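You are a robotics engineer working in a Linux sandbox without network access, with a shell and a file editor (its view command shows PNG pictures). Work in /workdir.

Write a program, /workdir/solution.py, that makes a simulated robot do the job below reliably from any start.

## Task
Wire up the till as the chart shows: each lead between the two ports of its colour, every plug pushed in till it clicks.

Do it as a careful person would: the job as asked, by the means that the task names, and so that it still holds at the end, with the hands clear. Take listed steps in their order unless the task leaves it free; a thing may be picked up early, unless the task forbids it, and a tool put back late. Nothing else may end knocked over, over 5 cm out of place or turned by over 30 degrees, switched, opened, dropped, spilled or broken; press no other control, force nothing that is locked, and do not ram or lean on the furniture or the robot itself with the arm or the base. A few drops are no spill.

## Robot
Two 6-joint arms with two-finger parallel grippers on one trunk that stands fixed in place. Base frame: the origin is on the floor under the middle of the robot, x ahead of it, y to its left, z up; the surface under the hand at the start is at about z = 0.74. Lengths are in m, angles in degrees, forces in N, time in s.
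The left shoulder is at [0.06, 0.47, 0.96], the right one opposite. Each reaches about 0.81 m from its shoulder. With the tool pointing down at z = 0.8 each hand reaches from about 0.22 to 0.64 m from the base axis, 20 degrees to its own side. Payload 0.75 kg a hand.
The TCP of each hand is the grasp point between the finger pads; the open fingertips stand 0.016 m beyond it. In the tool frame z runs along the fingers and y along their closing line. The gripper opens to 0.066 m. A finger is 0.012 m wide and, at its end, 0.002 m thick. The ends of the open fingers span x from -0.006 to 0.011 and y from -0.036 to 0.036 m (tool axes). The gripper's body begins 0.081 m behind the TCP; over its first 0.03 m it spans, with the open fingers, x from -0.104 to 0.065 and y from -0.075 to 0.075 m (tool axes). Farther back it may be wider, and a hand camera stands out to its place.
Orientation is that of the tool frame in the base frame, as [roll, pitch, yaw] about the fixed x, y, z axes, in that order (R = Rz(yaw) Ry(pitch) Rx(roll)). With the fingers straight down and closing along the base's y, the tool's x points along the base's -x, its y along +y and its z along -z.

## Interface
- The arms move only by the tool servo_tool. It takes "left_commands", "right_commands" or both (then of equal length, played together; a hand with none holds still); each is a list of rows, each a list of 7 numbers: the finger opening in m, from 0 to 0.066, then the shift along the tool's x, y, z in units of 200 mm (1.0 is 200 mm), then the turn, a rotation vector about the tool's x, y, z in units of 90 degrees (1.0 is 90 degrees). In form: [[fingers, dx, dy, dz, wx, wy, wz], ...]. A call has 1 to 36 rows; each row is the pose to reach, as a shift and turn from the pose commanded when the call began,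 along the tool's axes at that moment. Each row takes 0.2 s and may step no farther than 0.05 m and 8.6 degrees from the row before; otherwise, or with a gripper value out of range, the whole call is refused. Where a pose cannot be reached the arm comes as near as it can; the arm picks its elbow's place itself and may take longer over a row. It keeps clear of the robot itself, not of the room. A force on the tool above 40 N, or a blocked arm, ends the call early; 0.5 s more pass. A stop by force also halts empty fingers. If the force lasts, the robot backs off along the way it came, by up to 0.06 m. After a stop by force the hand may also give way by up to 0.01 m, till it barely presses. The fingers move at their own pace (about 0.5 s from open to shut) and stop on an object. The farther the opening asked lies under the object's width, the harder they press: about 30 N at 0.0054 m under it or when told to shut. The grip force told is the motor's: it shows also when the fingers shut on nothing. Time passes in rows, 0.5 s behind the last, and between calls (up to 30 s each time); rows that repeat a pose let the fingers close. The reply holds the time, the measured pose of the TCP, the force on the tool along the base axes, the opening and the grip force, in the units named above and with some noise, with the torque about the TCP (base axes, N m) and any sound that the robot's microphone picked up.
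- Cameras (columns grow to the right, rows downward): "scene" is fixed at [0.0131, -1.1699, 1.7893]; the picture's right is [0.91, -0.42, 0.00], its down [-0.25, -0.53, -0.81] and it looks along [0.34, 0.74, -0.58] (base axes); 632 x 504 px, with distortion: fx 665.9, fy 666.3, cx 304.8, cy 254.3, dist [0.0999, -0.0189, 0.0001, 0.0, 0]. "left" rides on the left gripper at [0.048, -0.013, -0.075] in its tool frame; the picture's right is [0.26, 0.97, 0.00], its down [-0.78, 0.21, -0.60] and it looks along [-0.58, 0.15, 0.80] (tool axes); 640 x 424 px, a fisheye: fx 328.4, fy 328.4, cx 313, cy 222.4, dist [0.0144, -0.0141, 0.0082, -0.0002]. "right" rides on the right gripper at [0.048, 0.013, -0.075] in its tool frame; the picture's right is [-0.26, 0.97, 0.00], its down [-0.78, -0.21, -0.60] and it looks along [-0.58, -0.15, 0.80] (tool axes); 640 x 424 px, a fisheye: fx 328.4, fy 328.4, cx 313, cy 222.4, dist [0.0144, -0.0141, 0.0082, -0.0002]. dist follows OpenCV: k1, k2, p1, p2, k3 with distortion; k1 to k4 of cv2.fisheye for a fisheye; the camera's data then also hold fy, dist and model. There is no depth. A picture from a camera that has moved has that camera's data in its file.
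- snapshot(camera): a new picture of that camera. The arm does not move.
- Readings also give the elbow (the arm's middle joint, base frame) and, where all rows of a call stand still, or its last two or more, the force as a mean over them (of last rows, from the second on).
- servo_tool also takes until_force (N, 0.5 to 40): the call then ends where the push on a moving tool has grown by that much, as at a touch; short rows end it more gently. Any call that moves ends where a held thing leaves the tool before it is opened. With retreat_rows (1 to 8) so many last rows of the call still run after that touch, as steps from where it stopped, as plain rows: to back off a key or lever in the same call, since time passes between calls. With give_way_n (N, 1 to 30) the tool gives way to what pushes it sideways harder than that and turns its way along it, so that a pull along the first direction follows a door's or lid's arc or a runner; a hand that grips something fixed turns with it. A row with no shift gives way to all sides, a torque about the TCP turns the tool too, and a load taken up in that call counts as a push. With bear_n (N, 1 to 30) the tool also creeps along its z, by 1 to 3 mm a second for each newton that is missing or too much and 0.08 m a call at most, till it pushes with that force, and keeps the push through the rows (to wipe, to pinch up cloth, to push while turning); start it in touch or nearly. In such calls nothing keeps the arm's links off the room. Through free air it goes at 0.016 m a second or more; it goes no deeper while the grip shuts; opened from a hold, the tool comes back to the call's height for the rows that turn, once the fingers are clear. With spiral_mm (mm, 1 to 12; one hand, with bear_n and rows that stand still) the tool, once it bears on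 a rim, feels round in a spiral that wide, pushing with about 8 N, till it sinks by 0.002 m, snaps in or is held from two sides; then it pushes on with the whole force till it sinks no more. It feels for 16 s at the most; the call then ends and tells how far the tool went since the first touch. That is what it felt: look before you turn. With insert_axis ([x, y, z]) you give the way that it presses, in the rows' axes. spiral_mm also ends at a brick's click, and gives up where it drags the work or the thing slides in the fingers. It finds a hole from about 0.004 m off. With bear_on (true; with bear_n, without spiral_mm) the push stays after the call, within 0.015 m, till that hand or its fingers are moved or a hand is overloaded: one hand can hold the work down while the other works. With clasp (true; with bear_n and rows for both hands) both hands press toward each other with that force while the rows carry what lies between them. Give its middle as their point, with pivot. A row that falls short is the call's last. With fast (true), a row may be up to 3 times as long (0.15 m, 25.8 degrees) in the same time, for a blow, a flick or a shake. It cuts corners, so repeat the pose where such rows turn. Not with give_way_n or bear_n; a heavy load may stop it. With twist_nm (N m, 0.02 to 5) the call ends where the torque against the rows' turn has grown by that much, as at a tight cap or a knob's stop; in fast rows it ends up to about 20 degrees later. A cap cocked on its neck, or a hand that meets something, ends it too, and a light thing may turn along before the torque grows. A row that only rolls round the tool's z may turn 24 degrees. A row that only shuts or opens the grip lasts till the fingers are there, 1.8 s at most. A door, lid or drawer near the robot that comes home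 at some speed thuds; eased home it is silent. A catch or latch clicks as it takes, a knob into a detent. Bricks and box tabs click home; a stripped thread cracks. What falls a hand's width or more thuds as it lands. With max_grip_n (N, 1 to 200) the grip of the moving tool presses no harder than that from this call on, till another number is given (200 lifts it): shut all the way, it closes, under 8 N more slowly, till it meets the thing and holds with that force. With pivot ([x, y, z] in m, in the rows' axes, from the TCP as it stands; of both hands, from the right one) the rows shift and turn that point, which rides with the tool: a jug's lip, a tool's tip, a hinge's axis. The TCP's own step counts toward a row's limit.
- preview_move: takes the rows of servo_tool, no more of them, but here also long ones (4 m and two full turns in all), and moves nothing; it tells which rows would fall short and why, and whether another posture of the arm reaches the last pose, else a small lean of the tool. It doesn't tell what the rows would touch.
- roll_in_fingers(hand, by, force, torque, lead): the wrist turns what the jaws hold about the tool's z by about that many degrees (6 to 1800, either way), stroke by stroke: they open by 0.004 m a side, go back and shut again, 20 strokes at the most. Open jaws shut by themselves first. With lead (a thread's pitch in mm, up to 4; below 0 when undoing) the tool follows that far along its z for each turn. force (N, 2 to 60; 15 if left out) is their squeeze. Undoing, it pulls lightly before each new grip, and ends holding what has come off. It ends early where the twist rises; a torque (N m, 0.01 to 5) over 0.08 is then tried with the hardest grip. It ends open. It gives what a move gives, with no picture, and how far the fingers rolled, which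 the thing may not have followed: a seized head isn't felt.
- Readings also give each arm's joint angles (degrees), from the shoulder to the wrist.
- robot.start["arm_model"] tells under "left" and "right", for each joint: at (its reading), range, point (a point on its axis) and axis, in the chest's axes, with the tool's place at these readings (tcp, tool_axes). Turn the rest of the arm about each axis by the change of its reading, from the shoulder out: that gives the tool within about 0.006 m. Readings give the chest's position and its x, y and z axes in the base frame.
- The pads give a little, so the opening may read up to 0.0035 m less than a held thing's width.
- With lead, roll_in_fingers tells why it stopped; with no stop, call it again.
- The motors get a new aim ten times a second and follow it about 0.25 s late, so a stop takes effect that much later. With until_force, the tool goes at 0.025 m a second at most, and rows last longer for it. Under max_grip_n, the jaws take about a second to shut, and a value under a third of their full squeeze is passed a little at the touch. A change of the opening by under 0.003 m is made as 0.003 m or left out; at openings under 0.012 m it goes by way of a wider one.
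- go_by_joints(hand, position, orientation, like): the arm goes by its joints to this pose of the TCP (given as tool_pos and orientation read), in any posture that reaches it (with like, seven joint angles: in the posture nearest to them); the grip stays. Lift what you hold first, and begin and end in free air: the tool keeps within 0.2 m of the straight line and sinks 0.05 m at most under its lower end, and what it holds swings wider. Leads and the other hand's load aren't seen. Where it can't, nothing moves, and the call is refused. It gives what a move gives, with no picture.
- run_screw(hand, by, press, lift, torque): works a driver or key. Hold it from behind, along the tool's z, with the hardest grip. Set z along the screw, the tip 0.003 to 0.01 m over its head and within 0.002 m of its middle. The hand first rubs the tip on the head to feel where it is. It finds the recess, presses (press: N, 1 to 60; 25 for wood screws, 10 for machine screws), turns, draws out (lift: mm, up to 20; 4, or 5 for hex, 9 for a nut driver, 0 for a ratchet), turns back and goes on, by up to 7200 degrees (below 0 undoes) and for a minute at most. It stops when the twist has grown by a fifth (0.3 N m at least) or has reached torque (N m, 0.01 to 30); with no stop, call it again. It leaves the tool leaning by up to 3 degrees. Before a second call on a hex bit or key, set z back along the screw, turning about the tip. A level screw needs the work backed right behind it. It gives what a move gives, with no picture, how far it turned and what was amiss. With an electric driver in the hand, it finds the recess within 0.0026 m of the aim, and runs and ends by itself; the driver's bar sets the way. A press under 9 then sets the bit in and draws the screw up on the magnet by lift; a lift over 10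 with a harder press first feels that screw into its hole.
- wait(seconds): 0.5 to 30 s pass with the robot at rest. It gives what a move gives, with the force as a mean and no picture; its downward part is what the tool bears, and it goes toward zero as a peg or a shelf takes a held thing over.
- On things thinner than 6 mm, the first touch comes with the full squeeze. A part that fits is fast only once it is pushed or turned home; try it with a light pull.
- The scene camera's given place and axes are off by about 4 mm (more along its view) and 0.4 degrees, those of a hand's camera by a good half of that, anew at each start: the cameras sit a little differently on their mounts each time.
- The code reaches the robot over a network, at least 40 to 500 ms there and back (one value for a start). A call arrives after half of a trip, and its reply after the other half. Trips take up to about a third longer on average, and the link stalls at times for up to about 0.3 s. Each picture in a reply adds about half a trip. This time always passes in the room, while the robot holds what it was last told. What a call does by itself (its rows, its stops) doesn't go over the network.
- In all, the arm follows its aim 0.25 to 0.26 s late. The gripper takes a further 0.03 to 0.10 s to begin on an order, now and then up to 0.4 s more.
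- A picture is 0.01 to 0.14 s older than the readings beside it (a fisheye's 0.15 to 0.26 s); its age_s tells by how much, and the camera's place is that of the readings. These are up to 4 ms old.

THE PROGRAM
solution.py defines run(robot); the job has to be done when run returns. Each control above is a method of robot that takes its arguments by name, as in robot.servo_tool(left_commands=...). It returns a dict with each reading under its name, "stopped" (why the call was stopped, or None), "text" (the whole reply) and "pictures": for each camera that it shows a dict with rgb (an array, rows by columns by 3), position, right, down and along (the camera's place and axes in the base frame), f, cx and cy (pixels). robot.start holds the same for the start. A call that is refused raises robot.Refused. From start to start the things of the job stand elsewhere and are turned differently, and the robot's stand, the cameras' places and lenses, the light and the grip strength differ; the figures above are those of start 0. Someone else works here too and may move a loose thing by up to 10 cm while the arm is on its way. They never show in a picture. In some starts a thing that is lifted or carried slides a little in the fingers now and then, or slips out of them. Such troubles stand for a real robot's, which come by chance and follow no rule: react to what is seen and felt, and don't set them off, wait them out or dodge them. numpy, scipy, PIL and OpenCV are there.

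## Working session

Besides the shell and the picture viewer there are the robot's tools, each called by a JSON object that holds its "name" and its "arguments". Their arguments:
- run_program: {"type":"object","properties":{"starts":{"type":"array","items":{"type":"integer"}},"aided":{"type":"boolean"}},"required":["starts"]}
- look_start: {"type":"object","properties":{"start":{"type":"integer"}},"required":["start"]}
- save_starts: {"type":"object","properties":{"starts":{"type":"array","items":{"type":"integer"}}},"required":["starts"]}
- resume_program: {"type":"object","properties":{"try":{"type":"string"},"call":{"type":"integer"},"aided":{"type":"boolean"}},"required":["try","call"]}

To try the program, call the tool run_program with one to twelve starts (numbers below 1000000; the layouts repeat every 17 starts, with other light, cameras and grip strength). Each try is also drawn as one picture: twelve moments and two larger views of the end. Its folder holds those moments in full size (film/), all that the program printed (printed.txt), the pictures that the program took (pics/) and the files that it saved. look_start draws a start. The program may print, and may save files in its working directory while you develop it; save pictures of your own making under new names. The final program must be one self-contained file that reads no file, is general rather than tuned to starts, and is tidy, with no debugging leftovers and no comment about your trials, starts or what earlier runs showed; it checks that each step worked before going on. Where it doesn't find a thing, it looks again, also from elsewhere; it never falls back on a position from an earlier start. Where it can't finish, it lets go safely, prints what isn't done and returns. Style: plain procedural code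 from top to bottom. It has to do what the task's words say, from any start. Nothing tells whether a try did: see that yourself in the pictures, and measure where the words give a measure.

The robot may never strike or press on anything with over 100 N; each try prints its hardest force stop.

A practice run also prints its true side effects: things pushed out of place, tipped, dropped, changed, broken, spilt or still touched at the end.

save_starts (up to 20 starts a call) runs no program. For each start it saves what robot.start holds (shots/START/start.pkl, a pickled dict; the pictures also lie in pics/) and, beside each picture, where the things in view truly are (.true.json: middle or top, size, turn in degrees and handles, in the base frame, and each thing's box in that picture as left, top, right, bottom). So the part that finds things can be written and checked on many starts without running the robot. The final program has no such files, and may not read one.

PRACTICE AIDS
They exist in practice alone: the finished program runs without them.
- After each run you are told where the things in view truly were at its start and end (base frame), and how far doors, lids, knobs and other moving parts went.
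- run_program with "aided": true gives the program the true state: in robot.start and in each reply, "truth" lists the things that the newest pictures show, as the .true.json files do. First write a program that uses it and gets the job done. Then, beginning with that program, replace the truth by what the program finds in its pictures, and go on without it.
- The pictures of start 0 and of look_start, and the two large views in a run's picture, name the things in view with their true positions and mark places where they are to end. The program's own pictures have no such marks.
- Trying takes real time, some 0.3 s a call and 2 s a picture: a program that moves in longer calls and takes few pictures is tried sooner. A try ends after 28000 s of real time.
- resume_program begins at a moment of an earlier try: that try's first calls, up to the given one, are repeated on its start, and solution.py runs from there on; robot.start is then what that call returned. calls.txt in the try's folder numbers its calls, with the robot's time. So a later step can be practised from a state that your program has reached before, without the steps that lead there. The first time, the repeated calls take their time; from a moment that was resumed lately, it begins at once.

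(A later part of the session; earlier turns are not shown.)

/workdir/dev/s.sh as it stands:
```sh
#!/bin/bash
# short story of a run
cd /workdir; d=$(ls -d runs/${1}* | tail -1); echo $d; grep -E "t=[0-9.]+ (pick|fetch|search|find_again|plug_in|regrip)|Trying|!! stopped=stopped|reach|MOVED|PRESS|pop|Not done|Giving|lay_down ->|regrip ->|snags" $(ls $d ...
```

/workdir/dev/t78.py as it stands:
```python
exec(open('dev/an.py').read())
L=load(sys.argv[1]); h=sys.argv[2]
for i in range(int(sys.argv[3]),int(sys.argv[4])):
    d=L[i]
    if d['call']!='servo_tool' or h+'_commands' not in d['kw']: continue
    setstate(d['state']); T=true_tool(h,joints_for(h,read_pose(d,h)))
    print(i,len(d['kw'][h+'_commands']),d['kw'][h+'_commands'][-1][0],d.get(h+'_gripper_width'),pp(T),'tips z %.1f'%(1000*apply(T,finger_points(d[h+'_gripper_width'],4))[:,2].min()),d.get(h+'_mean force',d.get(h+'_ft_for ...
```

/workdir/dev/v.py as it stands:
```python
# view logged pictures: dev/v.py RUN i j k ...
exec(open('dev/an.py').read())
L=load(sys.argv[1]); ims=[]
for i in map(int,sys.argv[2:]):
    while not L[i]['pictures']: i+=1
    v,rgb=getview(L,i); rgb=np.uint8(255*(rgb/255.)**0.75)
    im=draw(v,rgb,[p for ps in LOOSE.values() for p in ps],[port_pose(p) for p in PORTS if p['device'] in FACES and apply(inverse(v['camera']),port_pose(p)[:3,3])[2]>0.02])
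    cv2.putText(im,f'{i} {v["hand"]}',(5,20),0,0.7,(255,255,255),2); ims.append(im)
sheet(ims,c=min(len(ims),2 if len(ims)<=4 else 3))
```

```bash
cd /workdir; cut -c1-230 runs/080_start34/trace.txt | sed -n 1,140p
```

```text
[26]    find_snags -> {'yellow': [(array([0.4955, 0.2885, 0.742 ]), np.float64(0.17322015084379022))]}
[26]    survey -> left [-1.5 -0.3 -0.1  4.9 -0.7 -1.3] [ 0.5 -0.6 -0.8] [-0.16  0.01  0.  ] [ 0.1  1.5 -1. ] [-0.09 -0.27] | right [-0.8 -0.   0.1  1.4 -0.2  1.7] [-0.6 -0.7 -1.6] [0.09 0.02 0.04] [-0.1 -1.5  1.1] [-0.22 -0.21]
      printer [497.2 147.4 785.3] [0.  0.  0.2]
      till [522.6 -88.5 785.3] [ 0.  0. -0.]
      cash drawer [502.4 380.4 785.3] [ 0.   0.  -1.1]
      scale [ 484.1 -329.9  785.3] [  0.    0.  -25.5]
      yellow [409.5  99.2 747.6] [   2.9    1.2 -105.6]
      yellow [454.8  84.7 748.1] [   1.7   -1.3 -108. ]
      red [342.8 198.7 747.2] [ -2.    1.1 -95.1]
      red [390.6 193.8 747.4] [ -1.1   0.6 -95.2]
      blue [310.8 -93.2 745.6] [-1.8 -2.2 89.8]
      blue [262.4 -93.8 745.6] [-0.2 -0.6 88.1]
      green [279.3 -12.4 744.6] [  2.   -3.4 115.8]
      green [322.9   9.  743.7] [ -0.3  -2.1 115.8]
[26] t=57.5 pick yellow [454.8  84.7 748.1] [   1.7   -1.3 -108. ] left t15 l20 a-4 s8 -> cash drawer 1.6
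[28]    sight -> yellow [456.3  84.9 748.5] [   0.9    1.8 -105.7] rim 0.088 [([0.405, 0.1, 0.746], 164.0, 90), ([0.451, 0.087, 0.746], 164.0, 90)]
[30]    sight -> yellow [456.1  85.1 747.9] [   0.3    1.  -106. ] rim 0.085 [([0.405, 0.1, 0.746], 164.0, 90), ([0.451, 0.087, 0.746], 164.0, 90)]
[36]    check_load -> True [-0.5  1.  19.9] tilt 12.5 side False firm False w 0.016
[36]    pick -> left [-0.5  1.  19.9] tilt 12.5 side False firm True w 0.016
[36] t=97.0 regrip [-0.5  1.  19.9] tilt 12.5 side False firm True w 0.016 at [397.  140.6 747. ] [   0.     0.  -106.6] left t25 l0 a-4 s4 -> cash drawer 0.0
[49]    check_load -> True [-9.   1.2 19.3] tilt 26.2 side False firm False w 0.016
[49]    regrip -> [-9.   1.2 19.3] tilt 26.2 side False firm True w 0.016
[49] t=114.5 plug_in left cash drawer yellow room 8
[53]    check_load -> True [-8.4  1.  18.5] tilt 25.8 side False firm True w 0.016
[53]    check_port -> True [501.2 296.  786.1] [ 0.   0.  -1.6] tip [-43.9  -1.6   4.2]
[55]    check_load -> True [-8.5  1.  18.7] tilt 25.4 side False firm True w 0.016
[55]    check_port -> True [500.7 295.8 786.1] [ 0.  0. -2.] tip [-25.3  -0.3   1.3]
[68]    TOUCH cash drawer yellow left 2.4,0.2,-0.4(3.1) => False
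   [71] !! stopped=None heard=snap []
[71]    PRESS cash drawer yellow left 6.7(0) 9.7(0) 13.4(0) [13.4  1.4  0.5] [-5.  4.  0.] 5 => True
          TRUE depth 12.0 y 0.3 z 0.785 plug yaw -2.0 tilt 90 dev [0.638, 0.382] -1.0
[77]    plug_in -> True
[77] t=172.2 pick yellow [410.7  98.  746.8] [   0.1    6.6 -105.9] left t25 l10 a-4 s14 -> printer 0.7
Trying again: the yellow plug is not where it was.
[79] t=179.8 pick yellow [416.4 146.6 747.1] [   1.5    1.5 -107.2] left t15 l0 a-4 s14 -> printer 1.0
[81]    sight -> yellow [416.  147.5 747. ] [  -0.3    0.5 -107.6] rim 0.086 [([0.411, 0.149, 0.746], 163.0, 90), ([0.48, 0.299, 0.785], -91.0, 90)]
[83]    sight -> yellow [416.  147.3 747. ] [   0.7    0.7 -107.4] rim 0.084 [([0.411, 0.149, 0.746], 163.0, 90), ([0.48, 0.299, 0.785], -91.0, 90)]
[90]    check_load -> True [-0.1  0.7 13.7] tilt 15.3 side False firm False w 0.016
[90]    pick -> left [-0.1  0.7 13.7] tilt 15.3 side False firm True w 0.016
[90] t=194.5 plug_in left printer yellow room 27
[93]    check_load -> True [-0.2  0.7 14. ] tilt 14.5 side False firm True w 0.016
[93]    check_port -> True [496.3 197.8 785.8] [ 0.   0.  -0.1] tip [-41.4  -0.    4.3]
[95]    check_load -> True [-0.3  0.8 14.3] tilt 13.7 side False firm True w 0.016
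[95]    check_port -> True [496.3 198.3 785.8] [ 0.   0.  -0.3] tip [-26.2  -0.5   1.6]
[107]    TOUCH printer yellow left 2.4,-0.1,-0.3(1.3) => False
   [111] !! stopped=None heard=snap []
[111]    PRESS printer yellow left 6.6(-0) 9.7(-1) 12.7(-1) 15.6(-0) [15.6  1.6 -0.3] [-1.  6. -1.] 10 => True
          TRUE depth 11.5 y 0.0 z 0.785 plug yaw 0.0 tilt 90 dev [0.584, 0.152] 0.0
[117]    plug_in -> True
[117] t=254.8 pick green [279.3 -12.4 744.6] [  2.   -3.4 115.8] right t25 l0 a-4 s14 -> till 0.0
[120]    sight -> green [279.2 -11.1 745.9] [ -0.6  -1.  115.8] rim 0.086 [([0.276, -0.01, 0.746], 26.0, 90), ([0.319, 0.011, 0.746], 26.0, 90)]
[122]    sight -> green [279.6 -11.5 746.5] [ -0.1  -0.9 115.8] rim 0.083 [([0.276, -0.01, 0.746], 26.0, 90), ([0.319, 0.011, 0.746], 26.0, 90)]
[129]    check_load -> True [ 0.5 -0.6 13.5] tilt 24.2 side False firm False w 0.02
[129]    pick -> right [ 0.5 -0.6 13.5] tilt 24.2 side False firm True w 0.02
[129] t=276.3 plug_in right till green room 24
[132]    check_load -> True [ 0.6 -0.6 13.4] tilt 24.2 side False firm True w 0.0199
[132]    check_port -> True [ 522.3 -158.8  786.1] [ 0.   0.  -0.1] tip [-42.1   2.3   3. ]
[134]    check_load -> True [ 0.6 -0.6 13.4] tilt 24.6 side False firm True w 0.0199
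[134]    check_port -> True [ 523.1 -158.8  785.9] [0. 0. 0.] tip [-27.3   0.2   2. ]
[144]    TOUCH till green right -0.2,0.8,0.2(1.6) => False
   [147] !! stopped=None heard=snap []
[147]    PRESS till green right 3.2(-0) 5.6(-0) 7.3(-1) [ 7.3 -0.1 -0.7] [ -3. -10.   0.] 8 => True
          TRUE depth 8.5 y -1.0 z 0.785 plug yaw 0.0 tilt 90 dev [0.619, -0.083] 0.0
[153]    plug_in -> True
[153] t=328.1 pick green [322.8   8.6 747.3] [ -0.2   1.6 115. ] right t25 l0 a-4 s14 -> scale 0.0
Trying again: the green plug is not where it was.
[155] t=335.3 pick green [325.6 -16.5 745.2] [ 3.5 -1.9 96.9] right t20 l-20 a3 s8 -> scale 2.4
[157]    sight -> green [326.4 -17.8 747.3] [-0.4  0.3 96.5] rim 0.092 [([0.503, -0.154, 0.785], -90.0, 90), ([0.323, -0.015, 0.746], 7.0, 90)]
[160]    sight -> green [326.6 -17.3 746.2] [-0.3 -1.  96.5] rim 0.083 [([0.503, -0.154, 0.785], -90.0, 90), ([0.323, -0.015, 0.746], 7.0, 90)]
[166]    check_load -> True [ 0.9 -0.6 13.3] tilt 24.7 side False firm False w 0.02
[166]    pick -> right [ 0.9 -0.6 13.3] tilt 24.7 side False firm True w 0.02
[166] t=352.3 plug_in right scale green room 28
[169]    check_load -> True [ 0.8 -0.7 13.6] tilt 24.3 side False firm True w 0.02
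[169]    check_port -> True [ 506.9 -280.6  785.9] [  0.    0.  -25.6] tip [-41.5   3.1   4.3]
[171]    check_load -> True [ 0.8 -0.7 13.6] tilt 24.2 side False firm True w 0.02
[171]    check_port -> True [ 507.3 -280.9  785.8] [  0.    0.  -25.3] tip [-27.7  -1.3   1.3]
[182]    TOUCH scale green right -0.9,1.4,0.2(1.8) => False
   [185] !! stopped=None heard=snap []
[185]    PRESS scale green right 2.8(-0) 4.3(-0) 7.1(-1) [ 7.1  0.2 -0.7] [ -0. -11.  -1.] 7 => True
          TRUE depth 7.9 y 1.0 z 0.785 plug yaw -26.0 tilt 90 dev [0.572, -0.368] -25.0
[191]    plug_in -> True
[191] t=405.0 pick red [344.4 198.  747.1] [  0.7   1.3 -97. ] left t25 l0 a-4 s14 -> printer 1.0
[194]    sight -> red [343.5 196.9 745.9] [ -0.3   0.3 -95.9] rim 0.073 [([0.338, 0.202, 0.746], 174.0, 90), ([0.386, 0.197, 0.746], 174.0, 90)]
[196]    sight -> red [343.4 197.  745.9] [  0.8  -0.7 -95.7] rim 0.070 [([0.338, 0.202, 0.746], 174.0, 90), ([0.386, 0.197, 0.746], 174.0, 90)]
[203]    check_load -> True [-0.9  0.7 15.5] tilt 24.6 side False firm False w 0.012
[203]    pick -> left [-0.9  0.7 15.5] tilt 24.6 side False firm True w 0.012
[203] t=425.6 plug_in left printer red room 26
[207]    check_load -> True [-0.8  0.7 15.2] tilt 24.6 side False firm True w 0.012
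[207]    check_port -> True [498.2 148.8 785.7] [ 0.   0.  -0.7] tip [-44.9  -1.3   2.6]
[209]    check_load -> True [-0.6  0.6 14.9] tilt 24.6 side False firm True w 0.012
[209]    check_port -> True [498.8 149.  785.6] [ 0.   0.  -1.3] tip [-27.8   0.9   2.5]
[219]    TOUCH printer red left 1.2,-0.1,0.6(1.8) => False
   [221] !! stopped=None heard=snap []
[221]    PRESS printer red left 4.4(0) 8.5(0) [8.5 1.7 0.2] [-5.  7. -1.] 7 => True
          TRUE depth 9.0 y -0.9 z 0.785 plug yaw 1.0 tilt 90 dev [0.583, 0.153] -1.0
[227]    plug_in -> True
[227] t=473.6 pick blue [310.8 -93.2 745.6] [-1.8 -2.2 89.8] right t35 l0 a-4 s8 -> till 0.7
[230]    sight -> blue [307.3 -93.4 746.6] [-0.4  0.3 90.9] rim 0.067 [([0.259, -0.089, 0.746], -1.0, 90), ([0.304, -0.09, 0.746], 1.0, 90)]
[232]    sight -> blue [307.4 -93.3 746.5] [-1.  -0.  90.7] rim 0.065 [([0.259, -0.089, 0.746], -1.0, 90), ([0.304, -0.09, 0.746], 1.0, 90)]
[240]    check_load -> True [ 0.8 -0.6 14.4] tilt 35.0 side False firm False w 0.016
[240]    pick -> right [ 0.8 -0.6 14.4] tilt 35.0 side False firm True w 0.016
[240] t=496.5 plug_in right till blue room 9
[244]    check_load -> True [-0.1 -1.  14.9] tilt 29.2 side False firm True w 0.016
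[244]    check_port -> True [522.5 -18.7 785.6] [0.  0.  0.5] tip [-39.3   1.6   8.7]
[246]    check_load -> True [ 0.7 -0.9 15.1] tilt 35.2 side False firm True w 0.016
[246]    check_port -> True [522.  -18.5 785.9] [0. 0. 1.] tip [-25.3  -0.7  -1.8]
[257]    TOUCH till blue right 1.4,0.1,-0.8(2.2) => False
   [270] !! stopped=None heard=snap []
[270]    PRESS till blue right 3.2(-0) 5.0(-3) 5.3(-3) 5.9(-3) 6.3(-3) 6.5(-3) 7.2(-3) 8.0(-3) 8.3(-2) 8.9(-2) 11.1(-1) 13.5(-0) 15.3(-1) [15.3 -0.6 -0.6] [ 3. -8.  4.] 17 => True
          TRUE depth 8.5 y -1.0 z 0.785 plug yaw 1.0 tilt 89 dev [0.619, -0.083] 0.0
[276]    plug_in -> True
[276] t=626.3 pick blue [261.9 -91.2 745.8] [-1.1 -0.5 87.9] left t-20 l10 a-4 s14 -> printer 3.1
Trying again: the blue plug is not where it was.
[279] t=639.9 pick blue [229.5 -65.3 744.3] [ -1.1   0.8 122.4] right t25 l10 a-4 s14 -> None 5.0
[282]    sight -> blue [229.8 -64.2 746.3] [ -0.   -0.3 121.8] rim 0.074 [([0.227, -0.063, 0.746], 32.0, 90), ([0.503, -0.014, 0.785], -89.0, 89)]
[284]    sight -> blue [230.2 -64.9 746.8] [  0.2  -1.1 122. ] rim 0.077 [([0.227, -0.063, 0.746], 32.0, 90), ([0.503, -0.014, 0.785], -89.0, 89)]
[290]    check_load -> True [ 0.6 -0.4 14.2] tilt 25.3 side False firm False w 0.0161
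[290]    pick -> right [ 0.6 -0.4 14.2] tilt 25.3 side False firm True w 0.0161
[290] t=660.9 lay_down [ 0.6 -0.4 14.2] tilt 25.3 side False firm True w 0.0161
[290]    choose_rest -> [350.  80. 747.] [-0.  0. 60.]
[297]    lay_down -> ['red [391.1 193.1 747.3] [ -0.5   1.  -95.1]', 'blue [350.7  81.8 745.9] [-1.6 -1.1 62.4]']
[297] t=674.3 pick blue [350.7  81.8 745.9] [-1.6 -1.1 62.4] left t25 l0 a-4 s14 -> printer 0.0
[300]    sight -> blue [349.5  82.4 745.1] [ 0.9 -2.  62.7] rim 0.080 [([0.345, 0.084, 0.746], -27.0, 90), ([0.503, -0.015, 0.785], -87.0, 90)]
[302]    sight -> blue [349.2  83.4 744.8] [ 1.4 -2.3 62.6] rim 0.076 [([0.345, 0.084, 0.746], -27.0, 90), ([0.503, -0.015, 0.785], -87.0, 90)]
[309]    check_load -> True [-1.1  0.9 15.8] tilt 23.0 side False firm False w 0.0159
[309]    pick -> left [-1.1  0.9 15.8] tilt 23.0 side False firm True w 0.0159
[309] t=696.9 plug_in left printer blue room 22
[312]    check_load -> True [-1.1  0.9 15.8] tilt 23.0 side False firm True w 0.016
[312]    check_port -> True [497.1 100.8 785.6] [ 0.   0.  -1.5] tip [-42.3  -1.1   3.9]
[314]    check_load -> True [-1.1  0.9 15.9] tilt 22.7 side False firm True w 0.016
[314]    check_port -> True [497.  100.6 785.6] [ 0.   0.  -1.7] tip [-25.9  -0.1   1.2]
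[325]    TOUCH printer blue left 1.2,-0.5,-0.2(1.9) => False
[334]    PRESS printer blue left 3.9(-0) 6.4(-0) 8.2(-1) 10.2(-0) 12.3(-1) 13.6(-0) 15.5(-1) 16.8(-1) 18.3(-1) [18.3 -1.9 -1.2] [3. 5. 1.] 14 => False
          TRUE depth 4.8 y 1.8 z 0.785 plug yaw -2.0 tilt 91 dev [0.593, 0.154] 2.0
[339]    plug_in -> False
[339] t=808.5 plug_in left printer blue room 23
[342]    check_load -> True [-0.9  0.9 15.3] tilt 20.1 side False firm True w 0.0159
[342]    MOVED printer blue [497.  100.6 785.6] [ 0.   0.  -1.7] -> [504.4 102.7 785.6] [-0.1 -0.1 -1.2]
[342]    check_port -> True [504.4 102.7 785.6] [ 0.   0.  -1.2] tip [-49.3  -3.    5.8]
[344]    check_load -> True [-0.9  0.9 15.2] tilt 19.7 side False firm True w 0.0159
```

```bash
cd /workdir; cut -c1-200 runs/080_start34/trace.txt | sed -n 141,200p; python dev/v.py 080_start34 378 381 384 388 390 405
```

```text
[344]    check_port -> True [504.5 102.4 785.5] [ 0.   0.  -1.4] tip [-27.2   2.1   0.7]
[357]    TOUCH printer blue left 0.9,-0.5,-0.5(3.6) => False
   [366] !! stopped=None heard=snap []
[366]    PRESS printer blue left 4.1(-1) 7.4(-2) 9.8(-2) 13.0(-2) 15.8(-1) 18.5(-0) 21.7(1) 25.4(2) 29.1(2) [29.1  0.2  2. ] [-7. 12. -4.] 8 => True
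          TRUE depth 8.6 y 0.8 z 0.784 plug yaw 0.0 tilt 92 dev [0.599, 0.156] 1.0
[372]    plug_in -> True
[372] t=898.7 pick red [391.1 193.1 747.3] [ -0.5   1.  -95.1] left t15 l0 a9 s14 -> None 4.9
[374]    sight -> red [391.2 193.1 747.5] [  1.8  -1.6 -96.5] rim 0.053 [([0.494, 0.155, 0.784], -91.0, 92), ([0.386, 0.197, 0.746], 174.0, 90)]
[377]    sight -> red [391.  193.3 749.4] [  1.7  -8.3 -97.5] rim 0.047 [([0.494, 0.155, 0.784], -91.0, 92), ([0.386, 0.197, 0.746], 174.0, 90)]
[385]    check_load -> False [-17.4  -0.   15. ] tilt 6.8 side False firm False w 0.0118
Trying again: the fingers did not shut on the red lead alone.
[390] t=928.0 pick red [439.8 186.3 746.4] [ -1.9  -0.4 -58.1] left t35 l0 a-22 s14 -> None 5.8
[392]    sight -> red [442.8 184.4 745.5] [  0.1  -0.7 -57.1] rim 0.060 [([0.494, 0.155, 0.785], -91.0, 91), ([0.435, 0.191, 0.746], -147.0, 90)]
[394]    sight -> red [441.1 186.8 746.6] [  1.3  -0.3 -57. ] rim 0.057 [([0.494, 0.155, 0.785], -91.0, 91), ([0.435, 0.191, 0.746], -147.0, 90)]
[401]    check_load -> True [-9.8 -0.8 23.4] tilt 50.0 side False firm False w 0.0118
[401]    pick -> left [-9.8 -0.8 23.4] tilt 50.0 side False firm True w 0.0118
[401] t=946.0 lay_down [-9.8 -0.8 23.4] tilt 50.0 side False firm True w 0.0118
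[401]    choose_rest -> [390.  -80.  749.4] [  0.   0. -40.]
   [404] !! stopped=stopped in row 5 (left hand): the force on the tool passed its limit at 40 N (the readings are from after the stop); the commanded pose is now the measured one heard=None ['stopped
Trying again: the left arm was held up.
[408] t=964.1 pick red [409.9 -91.8 749.5] [  0.5   8.3 -68. ] right t25 l0 a3 s14 -> till 0.5
[411]    sight -> red [409.5 -94.2 746.9] [  0.6   4.4 -69.7] rim 0.072 [([0.471, 0.052, 0.784], -36.0, 92), ([0.406, -0.088, 0.748], -159.0, 82)]
[413]    sight -> red [409.4 -94.5 747.5] [  0.1   5.1 -69.9] rim 0.063 [([0.471, 0.052, 0.784], -36.0, 92), ([0.406, -0.088, 0.748], -159.0, 82)]
[419]    check_load -> True [ 1.5 -0.8 16.2] tilt 7.9 side False firm False w 0.012
[419]    pick -> right [ 1.5 -0.8 16.2] tilt 7.9 side False firm True w 0.012
[419] t=987.4 regrip [ 1.5 -0.8 16.2] tilt 7.9 side False firm True w 0.012 at [409.8 -92.4 747. ] [  0.    0.  -68.3] right t25 l0 a-4 s4 -> till 0.0
[434]    check_load -> True [-2.8 -1.  14.3] tilt 29.8 side False firm False w 0.012
[434]    regrip -> [-2.8 -1.  14.3] tilt 29.8 side False firm True w 0.012
[434] t=1008.1 plug_in right till red room 20
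[437]    check_load -> True [-2.5 -0.8 13.6] tilt 29.8 side False firm True w 0.012
[437]    check_port -> False [523.1 -88.5 785.9] [0. 0. 1.] tip [-42.2   0.4   6.9]
Trying again: the red port of the till is not where it was.
[437] t=1013.9 lay_down [-2.5 -0.8 13.6] tilt 29.8 side False firm True w 0.012
[437]    choose_rest -> [ 390.  -120.   747.8] [ -0.   0. -40.]
[444]    lay_down -> ['red [ 398.4 -122.4  747.4] [ -0.6   2.7 -60.9]']
[444] t=1025.5 find_again till[523.1 -88.5 785.9] [0. 0. 1.]
[446]    MOVED till red [523.1 -88.5 785.9] [0. 0. 1.] -> [ 522.7 -110.   785.9] [-0.  -0.   5.2]
[446]    find_again -> [ 522.7 -110.   785.9] [0.  0.  5.2]
[446] t=1028.6 pick red [ 398.4 -122.4  747.4] [ -0.6   2.7 -60.9] right t25 l0 a-4 s14 -> till 0.0
[448]    sight -> red [ 398.4 -123.9  746. ] [ -0.3   0.7 -61.3] rim 0.073 [([0.471, 0.052, 0.784], -36.0, 92), ([0.395, -0.117, 0.747], -151.0, 87)]
[450]    sight -> red [ 398.  -124.   746.8] [ -1.6   1.4 -61.5] rim 0.069 [([0.471, 0.052, 0.784], -36.0, 92), ([0.395, -0.117, 0.747], -151.0, 87)]
[458]    check_load -> True [-0.1 -0.7 13.3] tilt 26.6 side False firm False w 0.012
[458]    pick -> right [-0.1 -0.7 13.3] tilt 26.6 side False firm True w 0.012
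[458] t=1044.5 plug_in right till red room 22
[461]    check_load -> True [-0.1 -0.6 13.3] tilt 24.4 side False firm True w 0.012
[461]    check_port -> True [ 524.2 -110.4  785.9] [0. 0. 5.] tip [-41.8   1.9   7.6]
[463]    check_load -> True [-0.1 -0.7 13.3] tilt 24.5 side False firm True w 0.012
[463]    check_port -> True [ 524.2 -110.4  785.9] [0. 0. 5.] tip [-26.6   0.9   2.1]
[474]    TOUCH till red right 1.8,0.3,0.0(1.8) => False
   [477] !! stopped=None heard=snap []
[477]    PRESS till red right 4.9(-0) 7.1(0) 9.8(-0) [ 9.8  0.2 -0.2] [-6. -8.  2.] 5 => True
          TRUE depth 9.6 y 0.1 z 0.785 plug yaw 5.0 tilt 89 dev [0.62, -0.097] 5.0
[483]    plug_in -> True
[501]    inspect -> [True, True, True, True, True, True, True, True]
```

View /workdir/out/a.png

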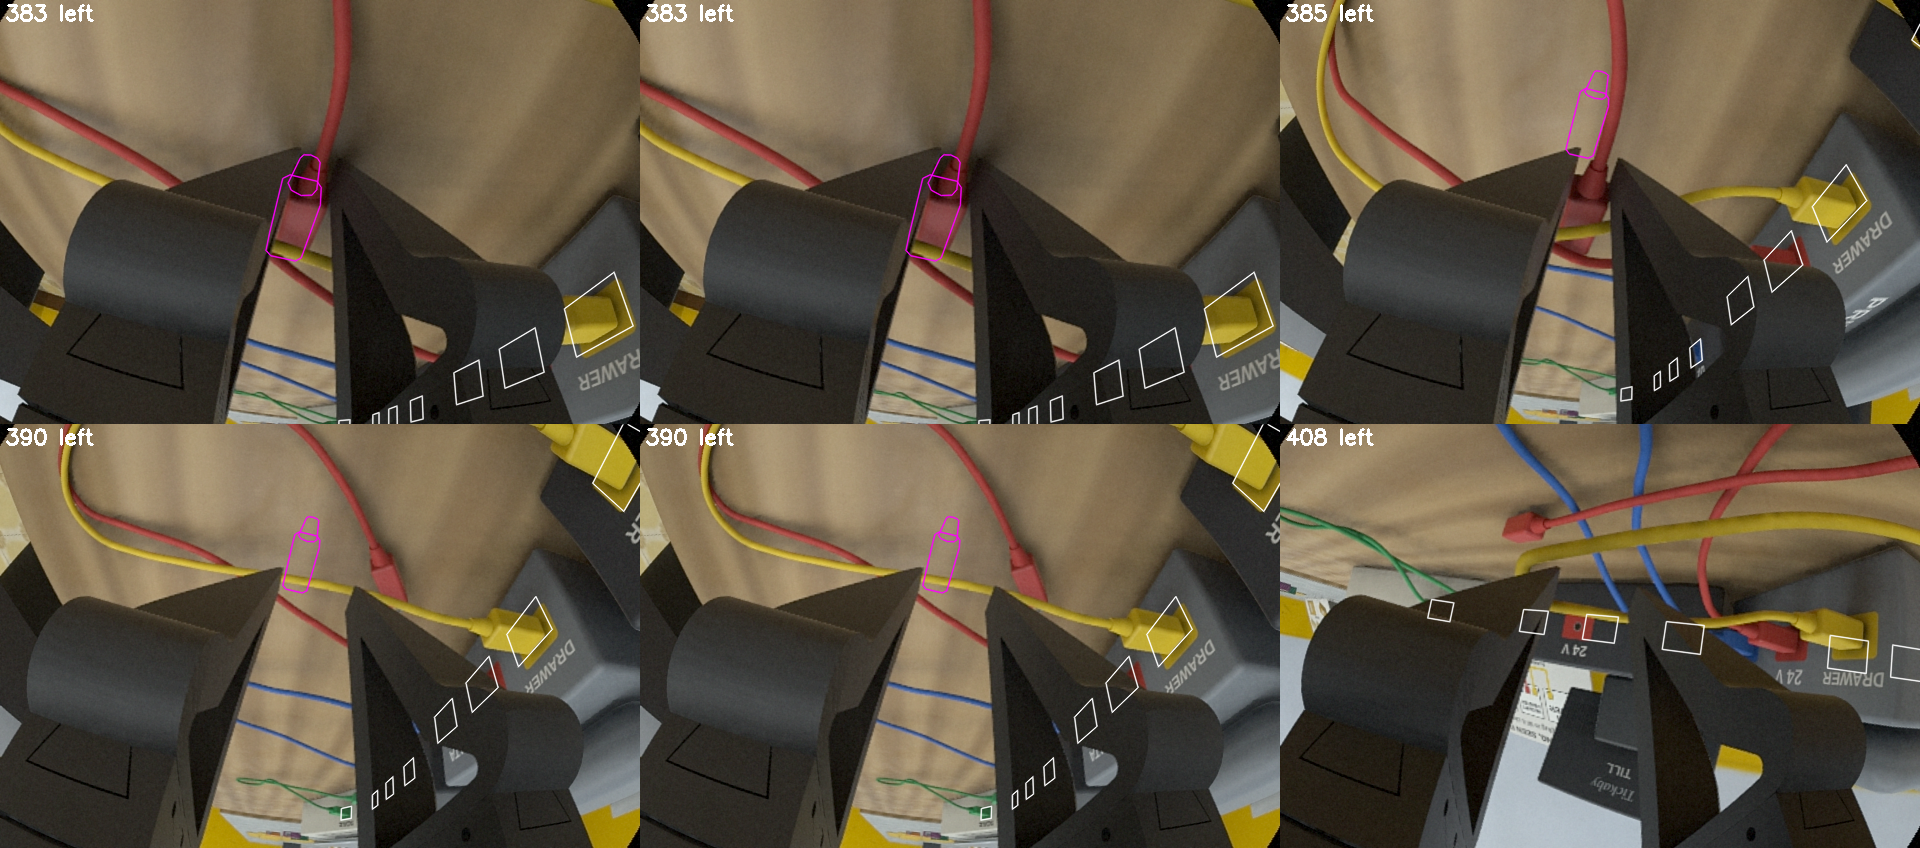

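```bash
cd /workdir; python dev/v.py 080_start34 392 394 399 401; python dev/t78.py 080_start34 left 394 408
```

```text
395 6 0.0232 0.0227 [425.8 210.6 760.8] [179.9  35.  123.1] tips z 743.1 [-6.6, 5.35, 6.07] 
396 3 0.0232 0.0225 [427.2 210.1 760.5] [179.7  35.1 123. ] tips z 742.8 [-12.39, 10.96, 14.11] 
397 2 0.0232 0.0229 [428.3 209.7 760.4] [179.3  35.1 122.8] tips z 742.6 [-4.7, 4.6, 5.1] 
398 5 0.0 0.0118 [428.3 209.1 760.4] [179.5  35.1 122.9] tips z 742.7 [-7.06, 3.78, 5.77] 
400 5 0.0 0.0118 [427.2 208.8 811.2] [179.6  34.7 122.5] tips z 793.5 [1.3, -1.96, -7.16] 
402 36 0.0 0.0118 [396.1 -39.2 813.1] [177.5  48.4 142.4] tips z 796.3 [-2.6, 29.0, 2.7] 
403 5 0.0 0.0117 [396.5 -41.8 792.9] [177.2  48.9 141.7] tips z 776.2 [-2.85, 25.72, 7.32] 
404 6 0.0 0.0118 [404.3 -39.4 761.6] [176.3  49.7 142. ] tips z 744.8 [4.8, -2.7, -3.4] stopped in row 5 (left hand): 
405 2 0.0 0.0118 [404.4 -39.1 761.5] [176.5  49.8 142.4] tips z 744.8 [2.7, 3.5, 0.1] 
406 5 0.025 0.0218 [406.7 -36.2 760.6] [176.4  49.4 142.7] tips z 743.6 [0.73, 8.95, 2.2] 
407 6 0.025 0.0247 [358.6 -12.8 810.1] [177.6  49.8 143.1] tips z 793.3 [5.52, -10.54, -7.73] 
```

View /workdir/out/a.png

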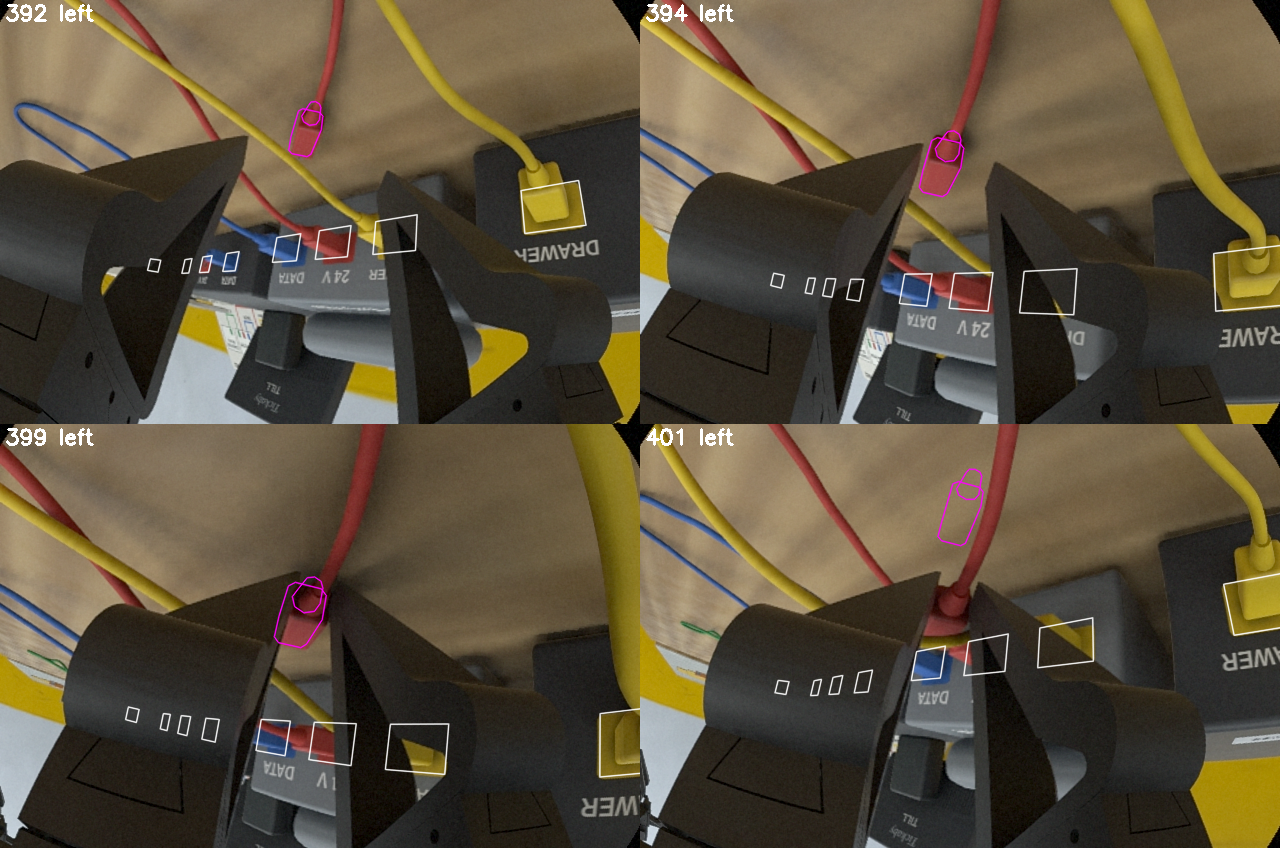

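```bash
cd /workdir; dev/s.sh 080_start33 0 999 170; ls runs/080_start33; cat dev/t85.py
```

```text
runs/080_start33
[26] find_snags -> {'yellow': [(array([0.5069, 0.3476, 0.742 ]), np.float64(0.12230356771603841))]}
[26] pick green [475.9 -59.9 745.6] [0.2 -1.5 94.1] right t20 l-20 a-4 s8 -> scale 1.5
[37] regrip [0.6 -0.5 25.4] tilt 24.5 side False firm True w 0.0208 at [418.2 -7.2 747. ] [0. -0. 94.9] right t25 l0 a-4 s4 -> scale 0.0
  X the right fingers do not get down to the table.
[46] pick yellow [500.4 190.9 746.5] [-0.1 -2.1 -100.5] left t-20 l10 a-4 s14 -> cash drawer 3.3
[58] regrip [1.1 -0.6 19. ] tilt 14.0 side False firm True w 0.016 at [404.2 265.8 747. ] [0. 0. -97.1] left t25 l0 a-4 s4 -> cash drawer 0.0
  X the fingers did not shut on the yellow lead alone.
[72] pick yellow [451.9 197.7 744. ] [3.8 0. -98.5] left t15 l0 a-4 s14 -> cash drawer 0.2
[84] plug_in left cash drawer yellow room 21
[104] PRESS cash drawer yellow left 6.4(1) 9.0(0) 11.9(0) 14.4(1) [14.4 0.4 0.7] [-3. 5. -4.] 10 => True
[110] search yellow
[112] pick green [426.4 -62.6 746.5] [1.4 -0.1 93.9] right t15 l0 a-4 s14 -> scale 0.2
[123] plug_in right scale green room 14
[128] regrip [8.5 0.5 10.6] tilt 18.4 side False firm True w 0.0198 at [473.5 -284.5 747. ] [0. 0. 0.2] right t25 l0 a-4 s4 -> scale 0.0
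[140] regrip -> [-2.7 0.4 14.1] tilt 23.8 side False firm True w 0.0198
[140] plug_in right scale green room 13
[159] PRESS scale green right 4.0(-1) 7.6(-0) 9.4(-0) [9.4 0.1 -0.3] [0. -4. 0.] 9 => True
[165] pick green [412.6 -10.4 746.2] [-0.7 7.7 108.9] right t25 l0 a-4 s14 -> till 0.0
  X the green plug is not where it was.
[167] pick red [356.3 55.3 747.4] [0.5 -0.8 -105.6] left t25 l0 a-4 s14 -> printer 0.0
[180] plug_in left printer red room 21
[200] PRESS printer red left 5.0(-0) 8.0(-0) 10.1(-0) [10.1 0. -0. ] [4. 3. -2.] 17 => True
[206] pick red [310.6 70.8 746.9] [1.7 4. -109.2] right t-20 l-10 a-4 s14 -> till 3.4
[217] regrip [-3.7 0.8 9.8] tilt -22.1 side False firm True w 0.0122 at [296.1 25. 747. ] [0. 0. -30.5] right t20 l0 a-4 s4 -> till 0.0
  X the fingers did not shut on the red lead alone.
[234] pick red [318.2 16.9 746.8] [3.2 -0.7 -49.6] right t15 l0 a-4 s14 -> till 0.5
[245] plug_in right till red room 14
[265] PRESS till red right 4.5(-0) 6.7(-1) 8.2(-1) 10.0(-2) [10. -0.1 -1.7] [-6. -11. 1.] 5 => True
[271] pick green SIDE [495.9 -253.8 757.8] [106.5 17.7 73.9] right t-10 l-30 a3 s8 -> None 7.0
  X the green plug is not where it was.
[277] pick blue [366.2 -42.9 747.4] [-1.3 -1.1 69.1] right t30 l0 a-4 s14 -> till 0.4
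[287] plug_in right till blue room 6
[308] PRESS till blue right 0.8(-2) 0.8(-3) 1.0(-3) 1.4(-3) 2.2(-3) [2.2 -1.4 -2.9] [-0. -14. 4.] 9 => False
[311] plug_in right till blue room 8
[330] PRESS till blue right 4.3(-1) 6.4(-1) 9.9(-1) [9.9 -0.6 -1. ] [-15. -27. -2.] 12 => True
[336] pick green [501.3 -265.1 749.2] [-2. 4.4 85.9] right t-10 l-30 a9 s8 -> None 8.0
  X the green plug is not where it was.
[338] pick blue [320.6 -22.5 745.3] [11. -1.3 68.9] left t15 l-10 a-4 s14 -> printer 1.2
  X the blue plug is not where it was.
[341] pick blue [311.6 39.9 746.3] [-0. -0.3 75. ] left t20 l0 a-4 s14 -> printer 0.1
[352] plug_in left printer blue room 11
[380] PRESS printer blue left 3.2(1) 4.7(0) 5.7(-0) 6.1(-1) 7.0(-2) 8.9(-1) 10.0(-1) 11.1(-2) 11.5(-2) 12.6(-2) 13.8(-2) 15.0(-1) 17.5(-1) [17.5 0.5 -1.3] [-2. 9. -0.] 12
[385] plug_in left printer blue room 11
  X the blue port of the printer is not where it was.
[398] lay_down -> ['yellow [381.5 282.5 750.2] [0.1 -6. -131.4]', 'blue [355.2 150.5 746.8] [0.1 0.2 48.3]']
[398] find_again printer[545.2 90.9 785.7] [0. 0. 2.1]
[400] MOVED printer blue [545.2 90.9 785.7] [0. 0. 2.1] -> [523.3 103.4 785.2] [-0. -0.1 -4.6]
[400] pick yellow [381.5 282.5 750.2] [0.1 -6. -131.4] left t25 l0 a-4 s14 -> printer 0.0
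[411] plug_in left printer yellow room 13
[433] PRESS printer yellow left 3.8(-0) 9.0(0) 13.5(1) 18.2(3) 22.5(3) [22.5 0.3 3.4] [1. 7. -4.] 13 => False
[438] plug_in left printer yellow room 12
  X the yellow port of the printer is not where it was.
[451] lay_down -> ['blue [355.2 150.5 746.8] [0.1 0.2 48.3]']
[451] find_again printer[531.3 202.9 785.6] [0. 0. -5.]
[453] MOVED printer yellow [531.3 202.9 785.6] [0. 0. -5.] -> [478.6 205.3 785.4] [-0. -0.1 -4.7]
[453] search yellow
[455] pick yellow [350.3 267.2 748.5] [6. -1.4 -16.6] left t15 l0 a-4 s14 -> printer 0.6
[465] plug_in left printer yellow room 21
[486] PRESS printer yellow left 6.0(0) 8.7(-1) 10.9(-1) 14.1(-1) 16.8(-0) [16.8 1. -0.3] [-4. 5. -5.] 9 => True
[492] pick blue [355.6 149.7 745.7] [-3. -0.8 50.4] left t25 l0 a-4 s14 -> printer 0.0
[504] plug_in left printer blue room 27
[528] PRESS printer blue left 4.8(-1) 7.5(-1) 9.6(-1) 11.9(-1) 14.6(-1) 17.6(-0) 20.4(-0) 23.0(1) [23. -0.2 0.8] [-1. 6. -4.] 11 => True
[534] search green
[547] pick green [507.2 -253.6 745.3] [9.4 -1.2 104.1] right t-20 l-30 a3 s8 -> None 8.6
[566] lay_down -> ['green SIDE [474.6 147.7 749.6] [78.3 0. 50.7]']
[566] fetch green
  X the green lead cannot be taken.
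[569] search green
[613] fetch green
  X the green lead had to be moved first.
[629] search green
[673] fetch green
  X the green cord is not where it was.
[678] search green
[721] fetch green
  X the green cord is not where it was.
[726] search green
[769] fetch green
 [781] !! stopped=None heard=pop []
  X the green lead had to be moved first.
[803] pick green SIDE [410.6 -326.4 752.6] [102.6 0.5 -19.1] right t0 l0 a-4 s14 -> None 4.0
[820] lay_down -> ['green [413.6 -300. 746.9] [-0.1 -0.6 -5. ]']
[820] pick green [413.6 -300. 746.9] [-0.1 -0.6 -5. ] right t25 l0 a-4 s14 -> till 0.0
[830] plug_in right till green room 24
[848] PRESS till green right 5.2(0) 8.0(0) 10.7(0) [10.7 -0.2 0. ] [-6. -10. -1.] 5 => True
[854] search green
[897] fetch green
calls.txt
film
film.png
log.pkl
pics
printed.txt
solution.py
trace.txt
# replay take_in over the snapshots a..b with the present code; draw the cord map and the grips
exec(open('dev/an.py').read())
ims=[]
for arg in sys.argv[1:]:
    run,r=arg.split('@'); a,b=map(int,r.split('-')); L=load(run); at(L,a); RISES[:]=0
    for i in range(a,b+1):
        if L[i]['call']!='snapshot': continue
        v,rgb=getview(L,i)
        if ARM[v['hand']]['load']: continue
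        t=time.time(); take_in(v); last=v; lrgb=rgb
    MISSES.clear()
    c=last['camera'][:3,3]+0.12*last['camera'][:3,2]
    for p in [p for ps_ in LOOSE.values() for p in ps_ if np.linalg.norm(p['pose'][:2,3]-c[:2])<0.09]:
        print(arg,ps(p),gs(choose_grip(p)))
    col=np.array([[60,60,60],[0,220,220],[0,0,230],[230,80,0],[0,200,0]],np.uint8)[CORDS]
    col[(RISES[...,2]>0)&(CORDS>0)]|=np.uint8(150)
    i0,j0=cells_of(c); i0=max(i0,53); j0=max(j0,80); im=cv2.resize(col[i0-53:i0+53,j0-80:j0+80][::-1,::-1],None,fx=4,fy=4,interpolation=0)
    for p in [p for ps_ in LOOSE.values() for p in ps_]:
        for part in plug_points(p['colour']):
            P=(apply(p['pose'],part)[:,:2]-GRID[i0+52,j0+79,:2])/CELL*-4+2
            cv2.polylines(im,[cv2.convexHull(np.int32(P[:,::-1]))],True,(255,0,255),1)
    cv2.putText(im,arg,(5,20),0,0.6,(255,255,255),2); ims+=[np.uint8(255*(lrgb/255.)**0.75)[:,:,::-1],im]
sheet(ims,c=4 if len(ims)>4 else 2)
```

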